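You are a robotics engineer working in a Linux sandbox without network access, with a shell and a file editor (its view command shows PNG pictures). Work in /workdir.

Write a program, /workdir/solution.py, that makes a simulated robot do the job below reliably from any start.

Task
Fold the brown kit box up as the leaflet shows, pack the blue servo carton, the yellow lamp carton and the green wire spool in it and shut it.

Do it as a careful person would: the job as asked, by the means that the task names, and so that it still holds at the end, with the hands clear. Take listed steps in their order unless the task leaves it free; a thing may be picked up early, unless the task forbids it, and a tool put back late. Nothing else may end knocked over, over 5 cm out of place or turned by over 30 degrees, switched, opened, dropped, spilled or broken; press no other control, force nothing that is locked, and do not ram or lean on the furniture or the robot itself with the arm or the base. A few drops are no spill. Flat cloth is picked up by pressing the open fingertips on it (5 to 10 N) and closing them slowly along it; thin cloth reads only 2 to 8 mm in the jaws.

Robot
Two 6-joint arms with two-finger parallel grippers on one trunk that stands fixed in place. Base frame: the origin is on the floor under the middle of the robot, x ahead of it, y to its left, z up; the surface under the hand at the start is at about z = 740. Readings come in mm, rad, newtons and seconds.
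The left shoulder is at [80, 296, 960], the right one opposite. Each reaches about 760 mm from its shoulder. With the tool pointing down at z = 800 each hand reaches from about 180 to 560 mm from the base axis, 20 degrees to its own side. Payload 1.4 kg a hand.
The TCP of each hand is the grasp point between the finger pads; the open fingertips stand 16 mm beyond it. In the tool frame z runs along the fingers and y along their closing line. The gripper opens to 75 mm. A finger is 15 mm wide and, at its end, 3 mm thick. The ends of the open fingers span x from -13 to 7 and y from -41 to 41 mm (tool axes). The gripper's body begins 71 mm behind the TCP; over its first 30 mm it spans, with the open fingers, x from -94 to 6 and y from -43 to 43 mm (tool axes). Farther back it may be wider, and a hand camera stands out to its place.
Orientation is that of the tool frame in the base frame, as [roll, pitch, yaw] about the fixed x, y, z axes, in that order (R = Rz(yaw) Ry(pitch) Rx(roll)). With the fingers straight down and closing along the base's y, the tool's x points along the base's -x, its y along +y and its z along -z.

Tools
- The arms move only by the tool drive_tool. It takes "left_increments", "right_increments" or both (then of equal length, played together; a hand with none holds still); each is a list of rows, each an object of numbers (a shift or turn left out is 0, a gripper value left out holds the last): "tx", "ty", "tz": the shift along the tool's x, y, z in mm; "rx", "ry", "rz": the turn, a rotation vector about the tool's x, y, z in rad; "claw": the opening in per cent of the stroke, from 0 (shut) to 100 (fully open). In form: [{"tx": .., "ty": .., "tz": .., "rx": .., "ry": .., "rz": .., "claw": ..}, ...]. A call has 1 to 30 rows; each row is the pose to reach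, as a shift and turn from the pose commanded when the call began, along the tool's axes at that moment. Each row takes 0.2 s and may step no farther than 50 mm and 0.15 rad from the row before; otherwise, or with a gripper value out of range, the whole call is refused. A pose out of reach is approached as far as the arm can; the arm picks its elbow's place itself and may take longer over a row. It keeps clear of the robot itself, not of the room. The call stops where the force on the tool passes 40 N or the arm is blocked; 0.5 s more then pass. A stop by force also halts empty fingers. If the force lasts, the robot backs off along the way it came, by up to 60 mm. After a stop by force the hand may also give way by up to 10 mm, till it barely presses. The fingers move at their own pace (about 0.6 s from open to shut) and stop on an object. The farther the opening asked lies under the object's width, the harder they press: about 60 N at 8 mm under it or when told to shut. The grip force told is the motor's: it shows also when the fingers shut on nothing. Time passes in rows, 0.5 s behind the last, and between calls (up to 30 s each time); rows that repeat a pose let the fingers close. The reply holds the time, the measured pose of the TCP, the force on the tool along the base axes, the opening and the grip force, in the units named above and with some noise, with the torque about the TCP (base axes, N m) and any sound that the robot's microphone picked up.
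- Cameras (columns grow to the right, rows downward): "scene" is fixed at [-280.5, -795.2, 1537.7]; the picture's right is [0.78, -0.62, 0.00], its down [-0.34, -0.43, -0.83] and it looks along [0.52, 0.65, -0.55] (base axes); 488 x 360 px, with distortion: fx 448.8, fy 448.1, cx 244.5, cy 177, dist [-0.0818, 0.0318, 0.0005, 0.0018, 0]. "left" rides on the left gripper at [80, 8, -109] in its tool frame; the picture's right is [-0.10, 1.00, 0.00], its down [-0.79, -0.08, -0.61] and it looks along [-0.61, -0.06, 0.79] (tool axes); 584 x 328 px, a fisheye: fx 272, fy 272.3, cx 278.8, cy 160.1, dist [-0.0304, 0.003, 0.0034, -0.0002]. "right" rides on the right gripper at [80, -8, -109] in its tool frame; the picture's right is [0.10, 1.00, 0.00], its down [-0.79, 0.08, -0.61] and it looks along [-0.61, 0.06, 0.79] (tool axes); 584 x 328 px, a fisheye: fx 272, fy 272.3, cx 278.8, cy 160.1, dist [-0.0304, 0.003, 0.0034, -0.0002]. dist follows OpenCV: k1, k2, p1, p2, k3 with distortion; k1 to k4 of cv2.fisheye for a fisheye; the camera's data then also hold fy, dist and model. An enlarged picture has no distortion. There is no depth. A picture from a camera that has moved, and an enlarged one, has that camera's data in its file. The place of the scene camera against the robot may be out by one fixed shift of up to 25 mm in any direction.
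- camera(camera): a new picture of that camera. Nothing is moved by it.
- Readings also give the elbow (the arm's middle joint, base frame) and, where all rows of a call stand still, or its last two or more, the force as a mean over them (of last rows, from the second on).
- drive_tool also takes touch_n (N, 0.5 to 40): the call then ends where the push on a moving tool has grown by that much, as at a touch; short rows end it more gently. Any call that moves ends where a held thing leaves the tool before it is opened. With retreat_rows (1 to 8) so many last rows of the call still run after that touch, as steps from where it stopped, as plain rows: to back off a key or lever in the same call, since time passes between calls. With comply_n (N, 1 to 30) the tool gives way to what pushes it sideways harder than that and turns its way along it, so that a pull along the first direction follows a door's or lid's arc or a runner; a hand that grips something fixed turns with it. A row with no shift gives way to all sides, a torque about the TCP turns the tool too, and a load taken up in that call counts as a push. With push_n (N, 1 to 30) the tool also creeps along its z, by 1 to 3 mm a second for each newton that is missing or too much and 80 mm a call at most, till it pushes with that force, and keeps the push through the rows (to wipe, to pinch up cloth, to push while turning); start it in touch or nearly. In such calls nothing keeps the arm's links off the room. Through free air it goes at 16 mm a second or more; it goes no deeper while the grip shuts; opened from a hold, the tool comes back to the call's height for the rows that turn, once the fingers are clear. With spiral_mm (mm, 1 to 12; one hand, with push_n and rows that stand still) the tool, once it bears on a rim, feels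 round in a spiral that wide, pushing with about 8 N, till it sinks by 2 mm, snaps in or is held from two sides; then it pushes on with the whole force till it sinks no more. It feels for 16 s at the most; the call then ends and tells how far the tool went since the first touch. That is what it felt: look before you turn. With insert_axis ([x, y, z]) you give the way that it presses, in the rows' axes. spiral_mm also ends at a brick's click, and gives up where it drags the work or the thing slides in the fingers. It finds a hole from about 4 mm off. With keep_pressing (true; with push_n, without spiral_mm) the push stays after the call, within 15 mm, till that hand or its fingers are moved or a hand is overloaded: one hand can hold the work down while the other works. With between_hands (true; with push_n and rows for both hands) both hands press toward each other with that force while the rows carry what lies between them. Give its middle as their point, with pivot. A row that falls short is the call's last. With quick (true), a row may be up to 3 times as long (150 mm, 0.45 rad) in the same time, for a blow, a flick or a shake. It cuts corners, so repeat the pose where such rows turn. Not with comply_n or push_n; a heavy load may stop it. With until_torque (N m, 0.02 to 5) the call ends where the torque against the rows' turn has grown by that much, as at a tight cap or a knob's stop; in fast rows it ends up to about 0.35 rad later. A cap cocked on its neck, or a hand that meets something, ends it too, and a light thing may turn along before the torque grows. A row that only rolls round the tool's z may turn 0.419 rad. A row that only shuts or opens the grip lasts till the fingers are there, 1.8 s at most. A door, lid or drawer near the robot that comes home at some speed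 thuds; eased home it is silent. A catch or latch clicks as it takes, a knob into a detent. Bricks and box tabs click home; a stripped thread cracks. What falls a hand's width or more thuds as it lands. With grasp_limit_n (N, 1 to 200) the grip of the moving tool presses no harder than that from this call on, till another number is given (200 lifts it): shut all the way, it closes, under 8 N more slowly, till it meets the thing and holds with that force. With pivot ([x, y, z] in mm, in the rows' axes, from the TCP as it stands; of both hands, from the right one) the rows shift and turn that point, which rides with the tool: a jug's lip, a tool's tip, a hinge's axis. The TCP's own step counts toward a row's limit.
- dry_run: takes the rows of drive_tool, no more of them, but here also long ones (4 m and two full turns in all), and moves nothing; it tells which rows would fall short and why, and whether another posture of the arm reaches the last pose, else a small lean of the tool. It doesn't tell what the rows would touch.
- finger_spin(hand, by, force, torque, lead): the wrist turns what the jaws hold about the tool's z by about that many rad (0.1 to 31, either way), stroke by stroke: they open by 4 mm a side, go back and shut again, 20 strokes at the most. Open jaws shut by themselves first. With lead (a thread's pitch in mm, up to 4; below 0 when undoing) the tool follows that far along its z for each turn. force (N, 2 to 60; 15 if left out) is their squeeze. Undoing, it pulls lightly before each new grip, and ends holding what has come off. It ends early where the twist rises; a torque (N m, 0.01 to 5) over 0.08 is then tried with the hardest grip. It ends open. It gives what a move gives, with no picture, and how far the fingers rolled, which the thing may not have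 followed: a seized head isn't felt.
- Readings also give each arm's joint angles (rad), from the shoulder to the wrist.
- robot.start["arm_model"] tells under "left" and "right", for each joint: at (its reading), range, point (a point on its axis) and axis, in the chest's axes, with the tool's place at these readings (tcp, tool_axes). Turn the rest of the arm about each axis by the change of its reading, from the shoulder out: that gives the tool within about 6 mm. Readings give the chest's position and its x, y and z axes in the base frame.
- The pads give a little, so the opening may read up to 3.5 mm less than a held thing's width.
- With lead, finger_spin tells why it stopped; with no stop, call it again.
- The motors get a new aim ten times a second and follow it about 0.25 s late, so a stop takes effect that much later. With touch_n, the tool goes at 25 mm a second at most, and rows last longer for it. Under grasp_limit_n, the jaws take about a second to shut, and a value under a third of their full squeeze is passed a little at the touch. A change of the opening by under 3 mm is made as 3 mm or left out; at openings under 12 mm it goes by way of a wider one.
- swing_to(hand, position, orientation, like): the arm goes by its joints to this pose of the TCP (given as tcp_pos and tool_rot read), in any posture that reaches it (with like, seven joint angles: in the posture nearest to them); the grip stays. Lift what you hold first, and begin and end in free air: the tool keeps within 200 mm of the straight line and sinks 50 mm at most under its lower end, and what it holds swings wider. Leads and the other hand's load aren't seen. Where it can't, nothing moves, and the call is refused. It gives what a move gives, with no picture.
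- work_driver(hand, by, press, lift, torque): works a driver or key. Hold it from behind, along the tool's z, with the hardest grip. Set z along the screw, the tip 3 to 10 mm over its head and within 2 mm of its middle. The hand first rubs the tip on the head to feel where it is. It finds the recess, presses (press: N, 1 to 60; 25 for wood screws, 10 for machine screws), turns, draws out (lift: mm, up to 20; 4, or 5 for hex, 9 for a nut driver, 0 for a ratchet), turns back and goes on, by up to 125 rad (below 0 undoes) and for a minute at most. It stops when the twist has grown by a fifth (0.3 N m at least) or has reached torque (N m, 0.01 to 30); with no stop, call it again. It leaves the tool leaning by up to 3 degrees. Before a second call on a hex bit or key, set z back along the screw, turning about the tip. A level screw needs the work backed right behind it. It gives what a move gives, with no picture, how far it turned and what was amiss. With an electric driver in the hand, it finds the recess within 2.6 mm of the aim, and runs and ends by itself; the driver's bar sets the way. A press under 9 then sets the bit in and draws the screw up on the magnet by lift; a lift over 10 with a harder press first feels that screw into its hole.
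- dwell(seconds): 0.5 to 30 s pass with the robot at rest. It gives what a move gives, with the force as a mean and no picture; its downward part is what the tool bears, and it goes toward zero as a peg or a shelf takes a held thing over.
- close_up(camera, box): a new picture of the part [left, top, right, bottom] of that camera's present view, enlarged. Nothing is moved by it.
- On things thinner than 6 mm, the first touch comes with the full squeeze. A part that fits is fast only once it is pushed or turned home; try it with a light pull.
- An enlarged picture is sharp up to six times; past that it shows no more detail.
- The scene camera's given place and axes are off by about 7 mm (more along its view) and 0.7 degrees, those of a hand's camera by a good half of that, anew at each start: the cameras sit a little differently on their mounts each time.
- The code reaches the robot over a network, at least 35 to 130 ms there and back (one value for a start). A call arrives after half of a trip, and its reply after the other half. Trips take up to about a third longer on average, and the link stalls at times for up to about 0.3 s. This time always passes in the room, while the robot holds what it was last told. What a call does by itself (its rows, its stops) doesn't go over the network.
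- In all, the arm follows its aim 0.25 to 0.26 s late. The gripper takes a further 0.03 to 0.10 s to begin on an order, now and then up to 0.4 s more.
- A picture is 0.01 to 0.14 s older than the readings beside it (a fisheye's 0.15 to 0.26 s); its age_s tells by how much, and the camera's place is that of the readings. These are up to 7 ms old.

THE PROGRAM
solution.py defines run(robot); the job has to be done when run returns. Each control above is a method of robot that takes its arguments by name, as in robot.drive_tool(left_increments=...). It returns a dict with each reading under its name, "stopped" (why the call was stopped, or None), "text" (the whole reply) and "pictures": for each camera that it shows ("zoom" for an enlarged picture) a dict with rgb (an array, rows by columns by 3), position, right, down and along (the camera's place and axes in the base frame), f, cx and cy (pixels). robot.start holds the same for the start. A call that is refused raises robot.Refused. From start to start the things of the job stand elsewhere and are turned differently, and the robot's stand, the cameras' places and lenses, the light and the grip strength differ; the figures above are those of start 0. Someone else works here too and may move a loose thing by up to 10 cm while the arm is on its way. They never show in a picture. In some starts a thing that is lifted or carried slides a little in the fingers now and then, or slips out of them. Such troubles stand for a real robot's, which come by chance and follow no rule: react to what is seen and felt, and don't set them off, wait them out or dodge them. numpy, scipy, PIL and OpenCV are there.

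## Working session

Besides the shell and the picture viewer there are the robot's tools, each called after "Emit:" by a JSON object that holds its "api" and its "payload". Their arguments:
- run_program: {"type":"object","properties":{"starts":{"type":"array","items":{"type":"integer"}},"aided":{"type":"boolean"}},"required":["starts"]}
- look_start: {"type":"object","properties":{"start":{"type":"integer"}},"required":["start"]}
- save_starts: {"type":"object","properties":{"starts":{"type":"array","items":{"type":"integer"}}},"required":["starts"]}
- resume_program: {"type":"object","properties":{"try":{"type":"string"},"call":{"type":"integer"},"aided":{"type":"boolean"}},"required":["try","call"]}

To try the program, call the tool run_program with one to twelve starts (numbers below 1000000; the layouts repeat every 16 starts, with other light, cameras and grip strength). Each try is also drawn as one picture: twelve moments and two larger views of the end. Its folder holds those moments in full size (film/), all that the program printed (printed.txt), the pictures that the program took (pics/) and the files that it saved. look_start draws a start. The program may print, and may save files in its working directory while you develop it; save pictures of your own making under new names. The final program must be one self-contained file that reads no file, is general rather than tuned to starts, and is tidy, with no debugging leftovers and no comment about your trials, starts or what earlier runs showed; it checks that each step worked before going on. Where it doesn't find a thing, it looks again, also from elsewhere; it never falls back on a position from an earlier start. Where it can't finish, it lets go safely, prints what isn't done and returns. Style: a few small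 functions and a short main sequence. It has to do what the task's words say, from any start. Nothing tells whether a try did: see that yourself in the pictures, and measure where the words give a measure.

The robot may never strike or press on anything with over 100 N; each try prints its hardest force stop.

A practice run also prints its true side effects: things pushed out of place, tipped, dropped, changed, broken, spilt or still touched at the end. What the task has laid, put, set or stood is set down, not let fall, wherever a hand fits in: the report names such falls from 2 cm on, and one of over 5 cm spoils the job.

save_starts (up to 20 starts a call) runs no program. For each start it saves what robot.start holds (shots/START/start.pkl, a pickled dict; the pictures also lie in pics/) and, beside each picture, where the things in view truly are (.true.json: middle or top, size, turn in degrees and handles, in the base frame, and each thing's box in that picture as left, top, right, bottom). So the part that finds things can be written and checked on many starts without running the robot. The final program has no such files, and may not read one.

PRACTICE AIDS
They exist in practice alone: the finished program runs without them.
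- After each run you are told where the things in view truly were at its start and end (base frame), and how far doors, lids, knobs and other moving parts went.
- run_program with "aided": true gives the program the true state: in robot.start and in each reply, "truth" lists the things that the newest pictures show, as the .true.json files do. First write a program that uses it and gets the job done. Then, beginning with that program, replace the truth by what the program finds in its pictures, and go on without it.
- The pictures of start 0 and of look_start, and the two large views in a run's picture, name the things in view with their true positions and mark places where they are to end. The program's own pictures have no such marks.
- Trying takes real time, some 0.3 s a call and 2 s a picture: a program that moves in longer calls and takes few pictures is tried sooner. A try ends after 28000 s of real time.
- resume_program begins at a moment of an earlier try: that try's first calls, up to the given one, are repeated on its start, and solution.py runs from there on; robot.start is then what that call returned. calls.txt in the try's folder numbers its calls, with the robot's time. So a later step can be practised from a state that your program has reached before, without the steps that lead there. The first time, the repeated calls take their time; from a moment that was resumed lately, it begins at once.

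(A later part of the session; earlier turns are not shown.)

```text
truly, at the start (base frame, mm): brown kit box middle [470.0, -26.0, 741.0], turned -171.0 degrees; blue servo carton middle [461.0, 300.0, 751.0], turned 50.0 degrees; brown kit box inside top [470.0, -27.0, 743.0], turned -171.0 degrees; yellow lamp carton middle [625.0, 320.0, 750.0], turned 55.0 degrees; green wire spool middle [596.0, 184.0, 751.0], turned -4.0 degrees; brown kit box right side middle [355.0, -43.0, 741.0], turned to 0.0 degrees (shut 90.0, open 0.0); brown kit box right front ear middle [339.0, 63.0, 741.0], turned to -0.0 degrees (shut 90.0, open 0.0); brown kit box right back ear middle [372.0, -147.0, 741.0], turned to 0.0 degrees (shut 90.0, open 0.0); brown kit box front wall middle [453.0, 79.0, 741.0], turned to -0.0 degrees (shut 90.0, open 0.0); folded orange t-shirt middle [41.0, 588.0, 771.0], turned 1.0 degrees; brown kit box wall top middle [449.0, 106.0, 741.0], turned to -0.0 degrees (shut 90.0, open 0.0); folded orange t-shirt middle [38.0, 580.0, 750.0], turned -1.0 degrees; brown kit box back wall middle [486.0, -130.0, 741.0], turned to -0.0 degrees (shut 90.0, open 0.0); brown kit box inner wall middle [445.0, 133.0, 741.0], turned to 0.0 degrees (shut 90.0, open 0.0); brown kit box right lid wing middle [398.0, -249.0, 741.0], turned to 0.0 degrees (shut 90.0, open 0.0); brown kit box lid middle [502.0, -229.0, 741.0], turned to 0.0 degrees (shut 90.0, open 0.0)
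truly, at the end (base frame, mm): brown kit box middle [412.0, -8.0, 741.0], turned 174.0 degrees; brown kit box inside top [412.0, -10.0, 743.0], turned 174.0 degrees; green wire spool middle [421.0, 7.0, 754.0], turned -36.0 degrees; folded orange t-shirt middle [41.0, 588.0, 771.0], turned 1.0 degrees; folded orange t-shirt middle [38.0, 580.0, 750.0], turned -1.0 degrees; brown kit box right back ear middle [340.0, -79.0, 766.0], turned to 89.8 degrees (shut 90.0, open 0.0); brown kit box right front ear middle [358.0, 76.0, 766.0], turned to 89.6 degrees (shut 90.0, open 0.0); brown kit box back wall middle [404.0, -90.0, 766.0], turned to 87.7 degrees (shut 90.0, open 0.0); brown kit box wall top middle [420.0, 70.0, 790.0], turned to 80.8 degrees (shut 90.0, open 0.0); brown kit box front wall middle [420.0, 73.0, 766.0], turned to 89.5 degrees (shut 90.0, open 0.0); brown kit box inner wall middle [420.0, 66.0, 767.0], turned to 98.3 degrees (shut 90.0, open 0.0); brown kit box left back ear middle [469.0, -92.0, 766.0], turned to 89.8 degrees (shut 90.0, open 0.0); brown kit box lid flap middle [419.0, 62.0, 767.0], turned to 86.4 degrees (shut 90.0, open 0.0)
truly, parts that move: brown kit box right side turns from 90 (shut) to 0 (open) degrees: 0 at the start, 0 to 160 on the way, 89.4 at the end; brown kit box right front ear turns from 90 (shut) to 0 (open) degrees: -0 at the start, -75.7 to 163.3 on the way, 89.6 at the end; brown kit box right back ear turns from 90 (shut) to 0 (open) degrees: 0 at the start, -75.7 to 166 on the way, 89.8 at the end; brown kit box front wall turns from 90 (shut) to 0 (open) degrees: -0 at the start, -0.2 to 90.6 on the way, 89.5 at the end; brown kit box wall top turns from 90 (shut) to 0 (open) degrees: -0 at the start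, -0.1 to 99.1 on the way, 80.8 at the end; brown kit box back wall turns from 90 (shut) to 0 (open) degrees: -0 at the start, -0.3 to 90.6 on the way, 87.7 at the end; brown kit box inner wall turns from 90 (shut) to 0 (open) degrees: 0 at the start, 0 to 110.6 on the way, 98.3 at the end; brown kit box right lid wing turns from 90 (shut) to 0 (open) degrees: 0 at the start, 0 to 147.4 on the way, 87.7 at the end

start 11: the program ran to its end; ended at 2002 s after 884 calls; force stops 0; side effects: none; picture: runs/071_start11/film.png
truly, at the start (base frame, mm): brown kit box middle [454.0, -115.0, 741.0], turned 175.0 degrees; blue servo carton middle [437.0, 182.0, 751.0], turned 101.0 degrees; brown kit box inside top [454.0, -117.0, 743.0], turned 175.0 degrees; yellow lamp carton middle [548.0, 289.0, 750.0], turned 94.0 degrees; green wire spool middle [694.0, 224.0, 751.0], turned 87.0 degrees; brown kit box right side middle [339.0, -106.0, 741.0], turned to 0.0 degrees (shut 90.0, open 0.0); brown kit box right front ear middle [348.0, 1.0, 741.0], turned to -0.0 degrees (shut 90.0, open 0.0); brown kit box inner wall middle [467.0, 45.0, 741.0], turned to 0.0 degrees (shut 90.0, open 0.0); brown kit box right back ear middle [331.0, -211.0, 741.0], turned to 0.0 degrees (shut 90.0, open 0.0); brown kit box wall top middle [465.0, 18.0, 741.0], turned to -0.0 degrees (shut 90.0, open 0.0); brown kit box front wall middle [463.0, -9.0, 741.0], turned to -0.0 degrees (shut 90.0, open 0.0); brown kit box back wall middle [446.0, -220.0, 741.0], turned to -0.0 degrees (shut 90.0, open 0.0); brown kit box right lid wing middle [332.0, -315.0, 741.0], turned to 0.0 degrees (shut 90.0, open 0.0); brown kit box left front ear middle [578.0,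 -17.0, 741.0], turned to -0.0 degrees (shut 90.0, open 0.0); brown kit box lid middle [438.0, -321.0, 741.0], turned to 0.0 degrees (shut 90.0, open 0.0); brown kit box left side middle [570.0, -124.0, 741.0], turned to 0.0 degrees (shut 90.0, open 0.0)
truly, at the end (base frame, mm): brown kit box middle [407.0, -16.0, 741.0], turned 174.0 degrees; blue servo carton middle [445.0, -49.0, 754.0], turned 129.0 degrees; brown kit box inside top [407.0, -17.0, 743.0], turned 174.0 degrees; yellow lamp carton middle [360.0, -39.0, 753.0], turned 113.0 degrees; green wire spool middle [407.0, 9.0, 754.0], turned 3.0 degrees; brown kit box right back ear middle [334.0, -86.0, 766.0], turned to 89.4 degrees (shut 90.0, open 0.0); brown kit box back wall middle [397.0, -98.0, 766.0], turned to 87.4 degrees (shut 90.0, open 0.0); brown kit box wall top middle [416.0, 62.0, 789.0], turned to 90.6 degrees (shut 90.0, open 0.0); brown kit box left back ear middle [462.0, -101.0, 765.0], turned to 89.4 degrees (shut 90.0, open 0.0); brown kit box front wall middle [416.0, 66.0, 766.0], turned to 89.4 degrees (shut 90.0, open 0.0); brown kit box inner wall middle [415.0, 59.0, 766.0], turned to 88.5 degrees (shut 90.0, open 0.0); brown kit box lid flap middle [415.0, 54.0, 766.0], turned to 85.7 degrees (shut 90.0, open 0.0)
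truly, parts that move: brown kit box right side turns from 90 (shut) to 0 (open) degrees: 0 at the start, 0 to 160.2 on the way, 89.5 at the end; brown kit box right front ear turns from 90 (shut) to 0 (open) degrees: -0 at the start, -76.4 to 161.6 on the way, 89.6 at the end; brown kit box inner wall turns from 90 (shut) to 0 (open) degrees: 0 at the start, -1.4 to 110.3 on the way, 88.5 at the end; brown kit box right back ear turns from 90 (shut) to 0 (open) degrees: 0 at the start, -76.4 to 161.3 on the way, 89.4 at the end; brown kit box wall top turns from 90 (shut) to 0 (open) degrees: -0 at the start, -0 to 98.5 on the way, 90.6 at the end; brown kit box front wall turns from 90 (shut) to 0 (open) degrees: -0 at the start, -0.7 to 90.7 on the way, 89.4 at the end; brown kit box back wall turns from 90 (shut) to 0 (open) degrees: -0 at the start, -0.6 to 90.6 on the way, 87.4 at the end; brown kit box right lid wing turns from 90 (shut) to 0 (open) degrees: 0 at the start, 0 to 152.8 on the way, 87.9 at the end

start 12: the program ran to its end; ended at 1752 s after 806 calls; force stops 0; side effects: none; picture: runs/071_start12/film.png
truly, at the start (base frame, mm): brown kit box middle [358.0, -133.0, 741.0], turned -166.0 degrees; blue servo carton middle [625.0, 207.0, 751.0], turned -106.0 degrees; brown kit box inside top [358.0, -135.0, 743.0], turned -166.0 degrees; yellow lamp carton middle [576.0, 294.0, 750.0], turned -143.0 degrees; green wire spool middle [429.0, 101.0, 751.0], turned -101.0 degrees; brown kit box front wall middle [333.0, -30.0, 741.0], turned to -0.0 degrees (shut 90.0, open 0.0); brown kit box wall top middle [326.0, -4.0, 741.0], turned to -0.0 degrees (shut 90.0, open 0.0); brown kit box inner wall middle [320.0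, 23.0, 741.0], turned to 0.0 degrees (shut 90.0, open 0.0); brown kit box right front ear middle [220.0, -56.0, 741.0], turned to -0.0 degrees (shut 90.0, open 0.0); brown kit box right side middle [245.0, -160.0, 741.0], turned to 0.0 degrees (shut 90.0, open 0.0); brown kit box left front ear middle [445.0, -1.0, 741.0], turned to -0.0 degrees (shut 90.0, open 0.0); brown kit box left side middle [470.0, -106.0, 741.0], turned to 0.0 degrees (shut 90.0, open 0.0); brown kit box back wall middle [383.0, -236.0, 741.0], turned to -0.0 degrees (shut 90.0, open 0.0); brown kit box right back ear middle [271.0, -262.0, 741.0], turned to 0.0 degrees (shut 90.0, open 0.0); brown kit box left back ear middle [495.0, -208.0, 741.0], turned to 0.0 degrees (shut 90.0, open 0.0); brown kit box lid middle [407.0, -333.0, 741.0], turned to 0.0 degrees (shut 90.0, open 0.0)
truly, at the end (base frame, mm): brown kit box middle [414.0, -15.0, 741.0], turned 174.0 degrees; blue servo carton middle [445.0, -51.0, 754.0], turned 111.0 degrees; brown kit box inside top [414.0, -17.0, 743.0], turned 174.0 degrees; yellow lamp carton middle [377.0, -48.0, 753.0], turned 143.0 degrees; brown kit box right back ear middle [341.0, -86.0, 766.0], turned to 89.4 degrees (shut 90.0, open 0.0); brown kit box back wall middle [405.0, -97.0, 766.0], turned to 87.4 degrees (shut 90.0, open 0.0); folded orange t-shirt middle [-59.0, 588.0, 771.0], turned 1.0 degrees; brown kit box wall top middle [422.0, 63.0, 790.0], turned to 82.8 degrees (shut 90.0, open 0.0); brown kit box left back ear middle [470.0, -100.0, 766.0], turned to 89.5 degrees (shut 90.0, open 0.0); folded orange t-shirt middle [-63.0, 580.0, 750.0], turned -1.0 degrees; brown kit box front wall middle [422.0, 66.0, 766.0], turned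 to 89.4 degrees (shut 90.0, open 0.0); brown kit box inner wall middle [421.0, 59.0, 767.0], turned to 96.3 degrees (shut 90.0, open 0.0)
truly, parts that move: brown kit box front wall turns from 90 (shut) to 0 (open) degrees: -0 at the start, -0.5 to 90.7 on the way, 89.4 at the end; brown kit box wall top turns from 90 (shut) to 0 (open) degrees: -0 at the start, -0 to 98.5 on the way, 82.8 at the end; brown kit box inner wall turns from 90 (shut) to 0 (open) degrees: 0 at the start, -0.8 to 109.6 on the way, 96.3 at the end; brown kit box right front ear turns from 90 (shut) to 0 (open) degrees: -0 at the start, -75.5 to 165.8 on the way, 90.1 at the end; brown kit box right side turns from 90 (shut) to 0 (open) degrees: 0 at the start, 0 to 159.9 on the way, 89.6 at the end; brown kit box left front ear turns from 90 (shut) to 0 (open) degrees: -0 at the start, -76.1 to 160.9 on the way, 89.6 at the end; brown kit box left side turns from 90 (shut) to 0 (open) degrees: 0 at the start, 0 to 160.1 on the way, 89.4 at the end; brown kit box back wall turns from 90 (shut) to 0 (open) degrees: -0 at the start, -0.1 to 90.7 on the way, 87.4 at the end

start 13: the program ran to its end; ended at 1895 s after 847 calls; force stops 0; side effects: none; picture: runs/071_start13/film.png
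truly, at the start (base frame, mm): brown kit box middle [274.0, -165.0, 741.0], turned 140.0 degrees; blue servo carton middle [517.0, -147.0, 751.0], turned -57.0 degrees; brown kit box inside top [273.0, -166.0, 743.0], turned 140.0 degrees; yellow lamp carton middle [533.0, 35.0, 750.0], turned 95.0 degrees; green wire spool middle [473.0, -219.0, 751.0], turned -54.0 degrees; brown kit box left side middle [363.0, -239.0, 741.0], turned to 0.0 degrees (shut 90.0, open 0.0); box leaflet middle [350.0, -481.0, 873.0], turned -144.0 degrees; brown kit box left back ear middle [295.0, -320.0, 741.0], turned to 0.0 degrees (shut 90.0, open 0.0); brown kit box right front ear middle [254.0, -8.0, 741.0], turned to -0.0 degrees (shut 90.0, open 0.0); brown kit box left front ear middle [432.0, -157.0, 741.0], turned to -0.0 degrees (shut 90.0, open 0.0); brown kit box wall top middle [359.0, -63.0, 741.0], turned to -0.0 degrees (shut 90.0, open 0.0); brown kit box front wall middle [342.0, -84.0, 741.0], turned to -0.0 degrees (shut 90.0, open 0.0); brown kit box inner wall middle [377.0, -42.0, 741.0], turned to 0.0 degrees (shut 90.0, open 0.0); brown kit box right side middle [185.0, -91.0, 741.0], turned to 0.0 degrees (shut 90.0, open 0.0); brown kit box back wall middle [206.0, -246.0, 741.0], turned to -0.0 degrees (shut 90.0, open 0.0); brown kit box left lid wing middle [220.0, -393.0, 741.0], turned to 0.0 degrees (shut 90.0, open 0.0)
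truly, at the end (base frame, mm): brown kit box middle [407.0, -4.0, 741.0], turned 173.0 degrees; blue servo carton middle [651.0, 249.0, 751.0], turned 16.0 degrees; brown kit box inside top [407.0, -6.0, 743.0], turned 173.0 degrees; yellow lamp carton middle [544.0, 201.0, 750.0], turned 136.0 degrees; green wire spool middle [575.0, -264.0, 751.0], turned -90.0 degrees; box leaflet middle [350.0, -481.0, 873.0], turned -144.0 degrees; brown kit box wall top middle [417.0, 73.0, 790.0], turned to 90.5 degrees (shut 90.0, open 0.0); brown kit box lid flap middle [381.0, -214.0, 905.0], turned to 56.5 degrees (shut 90.0, open 0.0); brown kit box front wall middle [417.0, 77.0, 766.0], turned to 89.4 degrees (shut 90.0, open 0.0); brown kit box inner wall middle [416.0, 70.0, 766.0], turned to 88.7 degrees (shut 90.0, open 0.0); brown kit box left side middle [498.0, -16.0, 766.0], turned to 89.2 degrees (shut 90.0, open 0.0); brown kit box right front ear middle [355.0, 81.0, 765.0], turned to 89.6 degrees (shut 90.0, open 0.0); brown kit box right lid wing middle [299.0, -150.0, 840.0], turned to 85.1 degrees (shut 90.0, open 0.0); brown kit box lid middle [386.0, -173.0, 826.0], turned to 21.2 degrees (shut 90.0, open 0.0); brown kit box left back ear middle [462.0, -90.0, 766.0], turned to 89.5 degrees (shut 90.0, open 0.0); brown kit box right side middle [317.0, 7.0, 766.0], turned to 90.8 degrees (shut 90.0, open 0.0)
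truly, parts that move: brown kit box left side turns from 90 (shut) to 0 (open) degrees: 0 at the start, 0 to 159.9 on the way, 89.2 at the end; brown kit box left back ear turns from 90 (shut) to 0 (open) degrees: 0 at the start, -75.2 to 154.8 on the way, 89.5 at the end; brown kit box right front ear turns from 90 (shut) to 0 (open) degrees: -0 at the start, -76.2 to 159.8 on the way, 89.6 at the end; brown kit box left front ear turns from 90 (shut) to 0 (open) degrees: -0 at the start, -75.2 to 159.5 on the way, 89.6 at the end; brown kit box wall top turns from 90 (shut) to 0 (open) degrees: -0 at the start, -0 to 98.6 on the way, 90.5 at the end; brown kit box front wall turns from 90 (shut) to 0 (open) degrees: -0 at the start, -0.1 to 90.7 on the way, 89.4 at the end; brown kit box inner wall turns from 90 (shut) to 0 (open) degrees: 0 at the start, -1.2 to 111.3 on the way, 88.7 at the end; brown kit box right side turns from 90 (shut) to 0 (open) degrees: 0 at the start, 0 to 160.1 on the way, 90.8 at the end

start 14: the program ran to its end; ended at 166 s after 93 calls; force stops 0; side effects: none; picture: runs/071_start14/film.png
truly, at the start (base frame, mm): brown kit box middle [446.0, 89.0, 741.0], turned 163.0 degrees; blue servo carton middle [598.0, 291.0, 751.0], turned 156.0 degrees; brown kit box inside top [445.0, 87.0, 743.0], turned 163.0 degrees; yellow lamp carton middle [733.0, 261.0, 750.0], turned 98.0 degrees; green wire spool middle [669.0, 389.0, 751.0], turned 15.0 degrees; brown kit box right back ear middle [304.0, 23.0, 741.0], turned to 0.0 degrees (shut 90.0, open 0.0); brown kit box right lid wing middle [282.0, -79.0, 741.0], turned to 0.0 degrees (shut 90.0, open 0.0); brown kit box right front ear middle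 [368.0, 226.0, 741.0], turned to -0.0 degrees (shut 90.0, open 0.0); brown kit box right side middle [335.0, 124.0, 741.0], turned to -0.0 degrees (shut 90.0, open 0.0); brown kit box back wall middle [414.0, -12.0, 741.0], turned to -0.0 degrees (shut 90.0, open 0.0); brown kit box lid middle [384.0, -108.0, 741.0], turned to -0.0 degrees (shut 90.0, open 0.0); brown kit box inner wall middle [494.0, 241.0, 741.0], turned to 0.0 degrees (shut 90.0, open 0.0); brown kit box wall top middle [486.0, 216.0, 741.0], turned to -0.0 degrees (shut 90.0, open 0.0); brown kit box front wall middle [478.0, 190.0, 741.0], turned to -0.0 degrees (shut 90.0, open 0.0); brown kit box lid flap middle [355.0, -200.0, 741.0], turned to 0.0 degrees (shut 90.0, open 0.0); brown kit box left lid wing middle [483.0, -143.0, 741.0], turned to 0.0 degrees (shut 90.0, open 0.0)
truly, at the end (base frame, mm): brown kit box middle [446.0, 89.0, 741.0], turned 163.0 degrees; blue servo carton middle [561.0, 435.0, 751.0], turned -176.0 degrees; brown kit box inside top [445.0, 87.0, 743.0], turned 163.0 degrees; yellow lamp carton middle [733.0, 261.0, 750.0], turned 98.0 degrees; green wire spool middle [669.0, 389.0, 751.0], turned 15.0 degrees; brown kit box front wall middle [478.0, 190.0, 741.0], turned to -0.0 degrees (shut 90.0, open 0.0); brown kit box right side middle [335.0, 124.0, 741.0], turned to -0.0 degrees (shut 90.0, open 0.0); brown kit box right front ear middle [368.0, 226.0, 741.0], turned to -0.0 degrees (shut 90.0, open 0.0); brown kit box wall top middle [486.0, 216.0, 741.0], turned to -0.0 degrees (shut 90.0, open 0.0); brown kit box inner wall middle [494.0, 241.0, 741.0], turned to 0.0 degrees (shut 90.0, open 0.0); brown kit box back wall middle [414.0, -12.0, 741.0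], turned to -0.0 degrees (shut 90.0, open 0.0); brown kit box right back ear middle [304.0, 23.0, 741.0], turned to 0.0 degrees (shut 90.0, open 0.0); brown kit box left side middle [556.0, 54.0, 741.0], turned to 0.0 degrees (shut 90.0, open 0.0); brown kit box left front ear middle [588.0, 157.0, 741.0], turned to -0.0 degrees (shut 90.0, open 0.0); brown kit box lid middle [384.0, -108.0, 741.0], turned to -0.0 degrees (shut 90.0, open 0.0); brown kit box right lid wing middle [282.0, -79.0, 741.0], turned to 0.0 degrees (shut 90.0, open 0.0)
truly, parts that move: brown kit box right back ear turns from 90 (shut) to 0 (open) degrees: 0 at the start, 0 to 0 on the way, 0 at the end; brown kit box right lid wing turns from 90 (shut) to 0 (open) degrees: 0 at the start, 0 to 0 on the way, 0 at the end; brown kit box right front ear turns from 90 (shut) to 0 (open) degrees: -0 at the start, -0 to -0 on the way, -0 at the end; brown kit box right side turns from 90 (shut) to 0 (open) degrees: -0 at the start, -0 to -0 on the way, -0 at the end; brown kit box back wall turns from 90 (shut) to 0 (open) degrees: -0 at the start, -0 to -0 on the way, -0 at the end; brown kit box lid turns from 90 (shut) to 0 (open) degrees: -0 at the start, -0 to -0 on the way, -0 at the end; brown kit box inner wall turns from 90 (shut) to 0 (open) degrees: 0 at the start, 0 to 0 on the way, 0 at the end; brown kit box wall top turns from 90 (shut) to 0 (open) degrees: -0 at the start, -0 to -0 on the way, -0 at the end

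start 15: the program ran to its end; ended at 1706 s after 757 calls; force stops 0; side effects: none; picture: runs/071_start15/film.png
truly, at the start (base frame, mm): brown kit box middle [453.0, 22.0, 741.0], turned 148.0 degrees; blue servo carton middle [695.0, 236.0, 751.0], turned 115.0 degrees; brown kit box inside top [452.0, 21.0, 743.0], turned 148.0 degrees; yellow lamp carton middle [394.0, 254.0, 750.0], turned -171.0 degrees; green wire spool middle [523.0, 308.0, 751.0], turned -109.0 degrees; brown kit box right back ear middle [300.0, -5.0, 741.0], turned to 0.0 degrees (shut 90.0, open 0.0); brown kit box right lid wing middle [253.0, -99.0, 741.0], turned to 0.0 degrees (shut 90.0, open 0.0); brown kit box right side middle [355.0, 84.0, 741.0], turned to 0.0 degrees (shut 90.0, open 0.0); brown kit box back wall middle [397.0, -67.0, 741.0], turned to -0.0 degrees (shut 90.0, open 0.0); brown kit box lid middle [344.0, -152.0, 741.0], turned to 0.0 degrees (shut 90.0, open 0.0); brown kit box right front ear middle [413.0, 175.0, 741.0], turned to -0.0 degrees (shut 90.0, open 0.0); brown kit box lid flap middle [292.0, -234.0, 741.0], turned to 0.0 degrees (shut 90.0, open 0.0); brown kit box left back ear middle [495.0, -128.0, 741.0], turned to 0.0 degrees (shut 90.0, open 0.0); brown kit box left lid wing middle [431.0, -211.0, 741.0], turned to 0.0 degrees (shut 90.0, open 0.0); brown kit box front wall middle [510.0, 112.0, 741.0], turned to -0.0 degrees (shut 90.0, open 0.0); brown kit box left side middle [551.0, -39.0, 741.0], turned to 0.0 degrees (shut 90.0, open 0.0)
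truly, at the end (base frame, mm): brown kit box middle [413.0, -23.0, 741.0], turned 174.0 degrees; blue servo carton middle [446.0, -57.0, 754.0], turned 113.0 degrees; brown kit box inside top [412.0, -25.0, 743.0], turned 174.0 degrees; yellow lamp carton middle [405.0, 400.0, 750.0], turned -159.0 degrees; green wire spool middle [512.0, 436.0, 751.0], turned -90.0 degrees; brown kit box left side middle [504.0, -33.0, 766.0], turned to 89.4 degrees (shut 90.0, open 0.0); brown kit box left back ear middle [468.0, -110.0, 766.0], turned to 85.4 degrees (shut 90.0, open 0.0); brown kit box wall top middle [421.0, 55.0, 789.0], turned to 91.9 degrees (shut 90.0, open 0.0); brown kit box left lid wing middle [485.0, -171.0, 852.0], turned to 85.9 degrees (shut 90.0, open 0.0); brown kit box inner wall middle [421.0, 51.0, 766.0], turned to 87.2 degrees (shut 90.0, open 0.0); brown kit box front wall middle [422.0, 58.0, 766.0], turned to 89.4 degrees (shut 90.0, open 0.0); brown kit box right front ear middle [359.0, 61.0, 766.0], turned to 89.6 degrees (shut 90.0, open 0.0); brown kit box back wall middle [402.0, -123.0, 757.0], turned to 40.3 degrees (shut 90.0, open 0.0); brown kit box lid middle [396.0, -176.0, 841.0], turned to 22.3 degrees (shut 90.0, open 0.0); brown kit box right back ear middle [340.0, -92.0, 766.0], turned to 94.9 degrees (shut 90.0, open 0.0); brown kit box right side middle [321.0, -13.0, 766.0], turned to 89.4 degrees (shut 90.0, open 0.0)
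truly, parts that move: brown kit box right back ear turns from 90 (shut) to 0 (open) degrees: 0 at the start, -71.7 to 163.4 on the way, 94.9 at the end; brown kit box right lid wing turns from 90 (shut) to 0 (open) degrees: 0 at the start, 0 to 149.4 on the way, 85.3 at the end; brown kit box right side turns from 90 (shut) to 0 (open) degrees: 0 at the start, 0 to 158.7 on the way, 89.4 at the end; brown kit box back wall turns from 90 (shut) to 0 (open) degrees: -0 at the start, -1.1 to 89.6 on the way, 40.3 at the end; brown kit box lid turns from 90 (shut) to 0 (open) degrees: 0 at the start, -0.5 to 51.7 on the way, 22.3 at the end; brown kit box right front ear turns from 90 (shut) to 0 (open) degrees: -0 at the start, -71.7 to 160.8 on the way, 89.6 at the end; brown kit box lid flap turns from 90 (shut) to 0 (open) degrees: 0 at the start, 0 to 107.4 on the way, 56.7 at the end; brown kit box left back ear turns from 90 (shut) to 0 (open) degrees: 0 at the start, -76.1 to 156.2 on the way, 85.4 at the end
```

```bash
cd /workdir; ls runs | tail -15; cat dev/dv.sh; wc -l dev/p*.py dev/x_common.py dev/x24.py; cat dev/x24.py
```

```text
068_start9
069_start1
070_start3
071_start0
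071_start1
071_start11
071_start12
071_start13
071_start14
071_start15
071_start3
071_start4
071_start6
071_start7
071_start9
#!/bin/sh
# dv.sh RUN START [from-pattern] : condensed dev log
f=$(ls -d /workdir/runs/$1_start$2)/dev.txt
sed -n "/${3:-MARK surveyed}/,/${4:-NEVER}/p" $f | sed -E 's/^ +//; s/\. \[[^]]*\] \[[^]]*\] lag(\[[^]]*\]) \[[^]]*\]/L/; s/\. \[[^]]*\] \[[^]]*\] lag(\[[^]]*\]) \[[^]]*\]/L\1/; s/ +/ /g; s/-0\.?([] ])/0\1/g; s/\[ /[/g; s/ \]/]/g; s/ way None//; s/\| true/T/' | awk '{ if ($0 ~ /^(L\[|\. |along|hold|work)/) printf " ;%s",$0; else printf "\n%s",$0 }' | cut -c1-420
   191 dev/p1_geom.py
   107 dev/p2_cam.py
    78 dev/p3_box.py
   244 dev/p4_hand.py
   345 dev/p5_see.py
   190 dev/p5_survey.py
   505 dev/p6_fold.py
   109 dev/p7_lid.py
   179 dev/p8_pack.py
   111 dev/p9_main.py
    86 dev/x_common.py
     5 dev/x24.py
  2150 total
def main(robot):
    rig=new_rig(robot); survey(rig); print('edge',where(rig.edge)); mark(rig,'surveyed')
    for step in (fold_sides,fold_front,fold_lid,fill,shut): step(rig)
    for hand in rig.hands: hand.park()
    print('DONE',show(truth(rig)))
```

```bash
cd /workdir; cat dev/p8_pack.py
```

```text
# ---------------------------------------------------------------- the items

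SLOTS = {"blue servo carton": (-42, 40, 0), "yellow lamp carton": (38, 38, 0), "green wire spool": (0, -26, 0)}
LIFTS, HOVER = np.array([28, 60, 110, 175]), frame(-80 * Z)


class Transfer(NamedTuple):
    """How a hand takes an item somewhere: its grasp in the item's frame, the item's and the tool's poses along the table, and the lift."""
    merit: float = -np.inf
    hand: Hand = None
    grasp: np.ndarray = None
    way: np.ndarray = None
    tools: np.ndarray = None
    lift: float = 0


def size_of(rig, name):
    return rig.things[name].high - rig.things[name].low


def leeway(rig, name, poses):
    """How far an item at these poses keeps from the box's walls and from where its wings and its flap come down."""
    x, y, _ = np.moveaxis(apply(inv(rig.box.pose) @ poses, outline(name, size_of(rig, name))), -1, 0)
    return np.minimum(83 - abs(x), np.minimum(y + 64, 77 - y)).min(-1)


def headroom(rig, poses, lift):
    """How far an item that is lifted from these poses keeps from the lid and the leaflet."""
    tall = [rig.things["leaflet"], *(rig.box.blocks()[name] for name in (*BACK[1:], *WINGS))]
    return distances(tall, poses[..., :3, 3] + np.multiply.outer(lift + 10, Z)).min(-1) - 48


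def look_for(hand, name):
    """Find an item from where the hand is, or else from elsewhere; True if the hand could stay."""
    rig, views = hand.rig, [hand.view()]
    log_view(hand, views[0], None)
    rig.things[name] = seek(rig, name, lambda views: find_item(rig, name, views[-1:]), views)
    return len(views) == 1


def offset_of(name, seen, planned):
    """The shift and the turn from one place of an item to another; endless if it is not seen or lies on another face."""
    if seen is None or seen.high[2] != planned.high[2]:
        return np.full(3, np.inf), 0
    return (seen.pose - planned.pose)[:3, 3], ((yaw_of(seen.pose) - yaw_of(planned.pose) + 90) % 180 - 90) * ("carton" in name)


def grasps(rig, name):
    """Tool poses in an item's frame as the open jaws come to it and once they have squared it up, the turn that it makes, and the cost."""
    carton, (length, _, height) = "carton" in name, size_of(rig, name)
    shares = rig.random.normal(0, np.linspace(0.2, 1.2, 9000), (4, 9000)).clip(-1, 1)
    skew, tilt, lean, along = shares * np.array([40, 47, 14, length / 2 - 14] if carton else [0, 46, 6, 0])[:, None]
    skew = skew if carton else rig.random.uniform(-180, 180, len(skew))
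    middle = frame(np.c_[along, 0 * along, height / 2 - 1 + abs(tilt) / 15 + abs(lean) / 3])
    square = frame(rotation=rot(Y, tilt) @ rot(Z, rig.random.choice((0, 180), len(tilt))) @ DOWN) @ frame((1, 0, -10))
    cost = abs(tilt) / 60 + abs(lean) / 25 + carton * abs(skew) / 30 + abs(along) / 30
    return middle @ frame(rotation=rot(Z, skew) @ rot(X, lean)) @ square, middle @ square, skew, cost


def best_transfer(hand, name, spots, judge):
    """The best way for a hand to take an item to one of the spots; the judge gives their cost."""
    rig, start, size = hand.rig, hand.rig.things[name].pose, size_of(hand.rig, name)
    taken, held, skew, cost = grasps(rig, name)
    picks = [Stage(rig.box, start @ taken @ back, min(size[1] + 28, 74)) for back in (HOVER, np.eye(4))]
    found, ease = hand.shortlist(picks, [name, "table", "base"], cost)
    if not len(found):
        return Transfer()
    k = rig.random.integers(len(found), size=len(spots))
    n, turn, lift = found[k], rig.random.uniform(-150, 150, len(spots)), rig.random.choice(LIFTS[1:], len(spots))
    first = np.c_[np.tile(start[:2, 3], (len(n), 1)), yaw_of(start) + skew[n]]
    way = level(*np.moveaxis(np.linspace(first, np.c_[spots, first[:, 2] + turn], 7), -1, 0), start[2, 3])
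    others = [block for other, block in rig.things.items() if other in ITEMS and other != name]
    crowded = (15 - distances(others, apply(way[-1], outline(name, size))).min((-1, -2))).clip(0)
    cost = judge(way[-1]) + cost[n] + 1 - ease[k] + abs(turn) / 500 + (lift - LIFTS[1]) / 80 + crowded / 10
    keep = (cost < np.inf) & (crowded < 9) & (headroom(rig, way[1:], lift).min(0) > 0)
    n, way, lift, cost = n[keep], way[:, keep], lift[keep], cost[keep]
    tools = np.array([start @ taken[n], *way[1:] @ held[n]])
    stages = [Stage(rig.box, poses, size[1]) for poses in frame(np.outer(lift, Z)) @ tools]
    stages += [Stage(rig.box, tools[-1] @ back, size[1] + 14) for back in (np.eye(4), HOVER)]
    found, ease = hand.shortlist(stages, [name, "table", "base"], cost)
    return Transfer(ease[0] - cost[found[0]], hand, taken[n[found[0]]], way[:, found[0]], tools[:, found[0]], lift[found[0]]) if len(found) else Transfer()


def pick(hand, name, grasp):
    """Grip an item, after a look from above and one with the jaws round it; False if it no longer lies as planned."""
    rig, planned, width = hand.rig, hand.rig.things[name], size_of(hand.rig, name)[1]
    hand.other.park()
    hand.travel(planned.pose @ grasp @ HOVER, 75)
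    stayed = look_for(hand, name)
    shift, turn = offset_of(name, rig.things[name], planned)
    if not stayed or norm(shift) > 15 or abs(turn) > 12:
        return False
    pose = frame(shift) @ planned.pose @ level(0, 0, turn) @ grasp
    if hand.drive(hand.plan(pose @ frame(-40 * Z), min(width + 28, 74)) + hand.plan(pose, step=10)):
        view = hand.view()
        log_view(hand, view, None)
        shift, turn = offset_of(name, find_item(rig, name, [view]), rig.things[name])
        print('  close', shift, round(turn), (hand.pose() - pose)[:3, 3])
        if norm(shift) < 12 and abs(turn) < 15 and (hand.pose() - pose)[2, 3] < 7:
            hand.drive(linger(hand.plan(pose, 0), 7), 20)
            trace(hand, f'grasped {TRUE.get(name)}')
            if -7 < hand.opening() - width < 10:
                return True
    hand.drive(linger(hand.plan(hand.goal, min(width + 28, 74)), 2) + hand.plan(pose @ HOVER))
    look_for(hand, name)
    return False


def set_down(hand, name, place, tool):
    """Lower a held item to its place, let it go and look where it lies; it is packed if that is well inside the box."""
    rig, width = hand.rig, size_of(hand.rig, name)[1]
    hand.drive(hand.plan(frame(14 * Z) @ tool) + linger(hand.plan(tool, step=5), 1), 20)
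    trace(hand, f'set {TRUE.get(name)}')
    held, rig.things[name] = hand.opening() > width - 7, rig.things[name]._replace(pose=place)
    hand.drive(linger(hand.plan(tool, max(hand.opening(), width) + 12), 2) + hand.plan(tool @ HOVER) + hand.plan(hand.goal, 75))
    observe(hand)
    look_for(hand, name)
    if held and leeway(rig, name, rig.things[name].pose) > 0:
        rig.packed.add(name)


def transfer(rig, name, spots, judge):
    """Pick an item up, carry it as low as can be and set it down at one of the spots; False if no hand can."""
    merit, hand, grasp, way, tools, lift = max((best_transfer(hand, name, spots, judge) for hand in rig.hands), key=lambda plan: plan.merit)
    print('TRANSFER', name, round(merit, 2), hand and (hand.side, lift, grasp[:3, [2, 3]].T.round(2).tolist(), where(way[-1])))
    if hand and pick(hand, name, grasp):
        tools[0], width, lifts = hand.goal, size_of(rig, name)[1], np.full(len(way), lift)
        for lower in LIFTS[LIFTS < lift][::-1]:
            free = np.minimum(hand.clearance(frame(lower * Z) @ tools, width, rig.box, [name, "table"]) - 40, headroom(rig, way, lower))
            lifts[minimum_filter1d(free, 3) > 0] = lower
        if hand.move(*frame(np.outer(lifts, Z)) @ tools, grip=20):
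            set_down(hand, name, way[-1], tools[-1])
        elif hand.opening() > width - 7:
            hand.move(frame(lift * Z) @ tools[0], grip=20)
            set_down(hand, name, way[0], tools[0])
        else:
            hand.let_go()
            look_for(hand, name)
    return hand is not None


def set_on_table(rig, name, cost_of):
    """Set an item down on a free spot of the table; False if no hand can."""
    def judge(poses):
        points = poses[:, :3, 3]
        blocks = [block for other, block in {**rig.things, **rig.box.blocks()}.items() if other not in (name, "table")]
        free = np.minimum(distances(blocks, points + 10 * Z).min(-1), rig.inland(points) + 15)
        return np.where(free > 65, cost_of(points[:, :2]) + (100 - free).clip(0) / 100, np.inf)

    return transfer(rig, name, rig.random.uniform((220, -450), (650, 450), (9000, 2)), judge)


def clear_round(rig, spot, but):
    """Put the loose item that lies nearest to a spot aside, away from there and from the box; it joins those that are left out."""
    def cost_of(spots):
        return (380 - np.minimum(norm(spots - spot[:2], axis=1), norm(spots - rig.box.pose[:2, 3], axis=1))).clip(0) / 100

    for cost, name in sorted(((cost_of(rig.things[name].pose[None, :2, 3])[0], name) for name in ITEMS), reverse=True):
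        if cost > 0.5 and name not in (*but, *rig.packed) and set_on_table(rig, name, cost_of):
            but.append(name)
            return True
    return False


def pack(rig, name):
    """Put an item into its corner of the box; one that lies badly for that is first fetched to the hand in front of the box."""
    def judge(poses):
        room, later = leeway(rig, name, poses), [slot for other, slot in slots.items() if other not in (name, *rig.packed)]
        spare = distances([Block(pose, *rig.things[name][1:]) for pose in poses], np.array([*later, 1e4 * X]))
        return np.where(room > 6, (12 - room).clip(0) / 15 + (46 - spare).clip(0).sum(0) / 8, np.inf)

    slots = {item: apply(rig.box.pose, slot) for item, slot in SLOTS.items()}
    packer = min((hand.chain.base for hand in rig.hands), key=lambda base: base @ rig.box.pose[:2, 1])
    if not (transfer(rig, name, slots[name][:2] + rig.random.normal(0, 17, (9000, 2)), judge)
            or set_on_table(rig, name, lambda spots: abs(norm(spots - packer, axis=1) - 380) / 100)
            or clear_round(rig, rig.things[name].pose[:3, 3], [name])):
        raise Trouble(f"the {name} is out of reach")
```

```bash
cd /workdir; cat dev/p9_main.py; cat dev/x_common.py
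```

```text
# ---------------------------------------------------------------- the job

def recover(hand, closely):
    """Both hands let go, and one looks at the box afresh; if wanted, also at each crease that is in doubt."""
    rig = hand.rig
    for each in rig.hands:
        each.let_go()
    rig.doubt = {name: max(doubt, 8) for name, doubt in rig.doubt.items()}
    inspect(hand, *(name for name in CREASES if closely and rig.doubt[name] > 10 and name not in rig.locked))


def until(rig, goal, done, move, tries):
    """Repeat a move till the goal is seen to be reached, and recover from the troubles on the way."""
    troubles, recovered = 0, 0
    while troubles < 5:
        try:
            if recovered < troubles:
                recover(rig.hands[troubles % 2], troubles == recovered + 1)
                recovered = troubles
            if done():
                return
            if not tries:
                break
            tries -= 1
            move()
        except (Trouble, rig.robot.Refused) as trouble:
            troubles += 1
            print('TROUBLE', trouble)
    raise Trouble(goal)


def fold(rig, name, least, move, *how, tries=5):
    """Repeat a move till a crease stays folded by the least angle."""
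    until(rig, f"folding the {name}", lambda: rig.box.angles[name] >= least, lambda: move(rig, *how), tries)


def folded(rig, names):
    return sum(rig.box.angles[name] for name in names)


def raise_side(rig, name, demands):
    """The next move for a side. While the box cannot be slid, prying goes on till the pinch meets ever lower demands."""
    angle, movable = rig.box.angles[name], max(rig.box.angles[side] for side in SIDES) > 45
    if angle > 45:
        push_side(rig, name, 155)
    elif angle > RAISED and (movable or ease_of_turning(rig, name) > next(demands, -9)):
        turn_up(rig, name)
    else:
        pry(rig, name)


def fold_sides(rig):
    for name in sorted(SIDES, key=lambda name: -ease_of_turning(rig, name)):
        fold(rig, name, 86, raise_side, name, iter((-0.3, -0.6, -1)), tries=18)
    mark(rig, 'sides')


def fold_ears(rig):
    """Fold the ears that can be got at."""
    for name in EARS:
        if "back" in name or rig.box.angles["front wall"] < 25:
            fold(rig, name, 85, push_ear, name)


def fold_front(rig):
    def attempt():
        fold_ears(rig)
        until(rig, "lifting the inner wall", lambda: folded(rig, FRONT) > 23, lambda: pry(rig, "inner wall"), 8)
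        fold_ears(rig)
        for name in SIDES:
            fold(rig, name, 86, push_side, name, 95)
        mark(rig, 'pried')
        roll_front(rig)
        if rig.locked:
            seat_front(rig)

    until(rig, "locking the front wall", lambda: rig.locked and rig.clicks, attempt, 6)
    mark(rig, 'front')


def fold_lid(rig):
    def attempt():
        fold_ears(rig)
        until(rig, "lifting the lid flap", lambda: folded(rig, BACK) > 26, lambda: pry(rig, "lid flap"), 8)
        raise_lid(rig)

    until(rig, "raising the back wall", lambda: rig.box.angles["back wall"] > 31, attempt, 4)
    mark(rig, 'raised')
    for name in WINGS:
        fold(rig, name, 78, twist, name, 154)
    fold(rig, "lid flap", 45, twist, "lid flap", 108)
    mark(rig, 'wings')


def fill(rig):
    arrange(rig, lowering(), tucking(), "lid")
    for name in ITEMS:
        until(rig, f"packing the {name}", lambda: name in rig.packed, lambda: pack(rig, name), 10)
    mark(rig, 'packed')


def shut(rig):
    def attempt():
        fold(rig, "lid flap", 40, twist, "lid flap", 108)
        if not shut_lid(rig):
            for name in WINGS:
                twist(rig, name, 158)

    until(rig, "shutting the lid", lambda: "lid" in rig.locked, attempt, 5)

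import pickle, time, os
np.set_printoptions(precision=1,suppress=True,linewidth=200)
LOG=[]; TRUE={}; TRACE=[]
def truth(rig):
    r=rig.reply
    for t in r.get('truth',[]):
        n=t['name'][14:] or 'base'
        if t['name'].startswith('brown kit box') and n in PANELS:
            if 'moves' in t: TRUE[n]=t['now']
            if n=='base': TRUE['pose']=frame([t['centre'][0],t['centre'][1],740],rot(Z,t['yaw']))
        elif t['name'] in ITEMS and 'centre' in t: TRUE[t['name']]=(t['centre'],t['yaw'],t['tilt'])
    if 'pose' not in TRUE: return rig.box
    b=Box(TRUE['pose'],{k:v for k,v in TRUE.items() if k in PANELS})
    pts=[(apply(inv(b.pose)@b.frame(n),(BOUNDS[n][0]+BOUNDS[n][1])/2),t['centre']) for t in r.get('truth',[]) for n in [t['name'][14:]] if t['name'].startswith('brown kit box') and n in ('lid','lid flap','inner wall','front wall','back wall') and 'centre' in t]
    num=den=0
    for p,c in pts:
        d=apply(inv(b.pose),c); num+=p[0]*d[1]-p[1]*d[0]; den+=p[:2]@p[:2]
    b.pose=b.pose@frame(rotation=rot(Z,np.degrees(num/(den+100**2))))
    return b
SHORT={''.join(w[0] for w in k.split()):k for k in PANELS}
def show(b): return ' '.join(f'{s}{b.angles[k]:.0f}' for s,k in SHORT.items() if abs(b.angles[k])>2.5)
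def where(T): return '(%.0f,%.0f,%.0f)'%(*T[:2,3],yaw_of(T)%360)
def rig_axes(h): return h.rig.box.pose[:3,:3]
def differ(a,b,least=2.5): return ' '.join(f'{s}{a.angles[k]:.0f}' for s,k in SHORT.items() if abs(a.angles[k]-b.angles[k])>least)
def trace(h,tag):
    r=h.rig.reply
    if 'truth' in r: print('     .',tag,f"w{h.opening():.0f}"*(h.opening()>1),(r['stopped'] or '')[:30],differ(truth(h.rig),h.rig.box))
def log_view(hand,view,fit):
    rig=hand.rig; t=truth(rig); pic=dict(view.picture); pic['rgb']=cv2.imencode('.jpg',pic['rgb'],[1,97])[1]
    LOG.append(dict(side=hand.side,pic=pic,pose=hand.pose(),reading=hand.reading(),mount=hand.mount,grey=hand.grey,true=(t.pose,t.angles),prior=(rig.box.pose,rig.box.angles),doubt=dict(rig.doubt),clock=rig.reply['clock'],
        fit=fit and (fit.box.pose,fit.box.angles,fit.camera),balls=[h.chain.balls(h.pose(),h.opening()) for h in rig.hands]))
    bad=fit and fit.misses>1.5*fit.matches+4
    if fit: print(f'    see{len(LOG)-1} {hand.side[0]} t{rig.reply["clock"]:.0f} {sum(fit.matches)}/{sum(fit.misses)}',where(fit.box.pose),differ(fit.box,rig.box),'| true',where(t.pose),differ(t,fit.box,3.5),'| amiss'*any(bad),*[s for s,b in zip(SHORT,bad) if b])
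    else: print(f'    see{len(LOG)-1} nothing')
def save_state(rig,name='state.pkl'):
    d={k:v for k,v in rig.__dict__.items() if k not in('robot','hands','box','reply')}; d['things']={k:tuple(v) for k,v in rig.things.items()}
    pickle.dump(([{k:v for k,v in h.__dict__.items() if k not in('rig','chain','nominal')} for h in rig.hands],(rig.box.pose,rig.box.angles),[h.chain.__dict__ for h in rig.hands],d,TRUE),open(name,'wb'))
def mark(rig,tag):
    rig.ask('dwell',seconds=.55); save_state(rig,tag+'.pkl'); print('MARK',tag,round(rig.reply['clock'],1),where(rig.box.pose),show(rig.box))
def load_state(robot,path):
    ds,B,cs,d,T=pickle.load(open('/workdir/runs/'+path,'rb')); rig=Rig.__new__(Rig); rig.robot=robot; rig.hands=[]
    rig.reply=robot.dwell(seconds=.5)
    for e,c in zip(ds,cs):
        h=Hand.__new__(Hand); h.__dict__.update(e); h.rig=rig; h.chain=Chain.__new__(Chain); h.chain.__dict__.update(c); h.nominal=copy(h.chain); h.nominal.offsets=np.zeros(6); h.nominal.stand=np.eye(4); rig.hands.append(h)
    rig.locked={}; rig.packed=set(); rig.__dict__.update(d); TRUE.update(T); rig.box=Box(*B); rig.things={k:Block(v[0],np.array(v[1]),np.array(v[2])) for k,v in rig.things.items()}
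    RIG[:]=[rig]; return rig
RIG=[]
def new_rig(robot):
    RIG[:]=[Rig(robot)]; return RIG[0]
def run(robot):
    try: main(Spy(robot))
    except Trouble as e: print('TROUBLE',e)
    finally:
        pickle.dump(LOG,open('log.pkl','wb'))
        if RIG: mark(RIG[0],'end')
class Spy:
    """prints what the robot says beyond its readings"""
    def __init__(s,robot): s.r=robot; s.start=robot.start; s.Refused=robot.Refused
    def __getattr__(s,name):
        f=getattr(s.r,name)
        def g(**k):
            r=f(**k)
            if name in('drive_tool','swing_to'):
                odd=[l for l in r['text'].split('\n') if l.strip() and not l.startswith(('clock','left_','right_','chest','truth','stops so far')) and 'joints allow' not in l]
                if odd: print('  SAYS',r['clock'],' | '.join(odd)[:200])
            return r
        return g
_out=open('dev.txt','w',buffering=1) if '/workdir/dev' not in os.getcwd() else None
_print=print
def print(*a,**k): _print(*a,**k,file=_out)
def resumed(robot,runs='06[8-9]*'):
    """the state at the mark whose time is that of robot.start"""
    import glob,re
    now=robot.start['clock']; p0=robot.start['left_tcp_pos']
    hits=[(abs(float(l.split()[2])-now),f,l) for f in glob.glob(f'/workdir/runs/{runs}/dev.txt') for l in open(f) if l.startswith('MARK')]
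    _,f,l=min(hits); tag=l.split()[1]; run=f.split('/')[-2]; print('resumed',run,l.strip())
    rig=load_state(robot,f'{run}/{tag}.pkl')
    if [m for m in open(f) if m.startswith('MARK '+tag)][-1]!=l:
        x,y,a=eval(l.split()[3]); rig.box=Box(level(x,y,a,TABLE_Z),{SHORT[k]:float(v) for k,v in re.findall(r' ([a-z]+)(-?\d+)',l.split(')')[1])}); rig.locked={}; rig.clicks=0; TRUE.clear()
        rig.doubt=dict.fromkeys(CREASES,3.)
        for h in rig.hands:
            h.command,h.load,h.unsure=h.reading(),np.zeros(6),True; h.goal,h.width=h.pose(),h.opening(); h.swing(h.goal)
    return rig
def variant():
    return int(open('/workdir/dev/counter').read())
```

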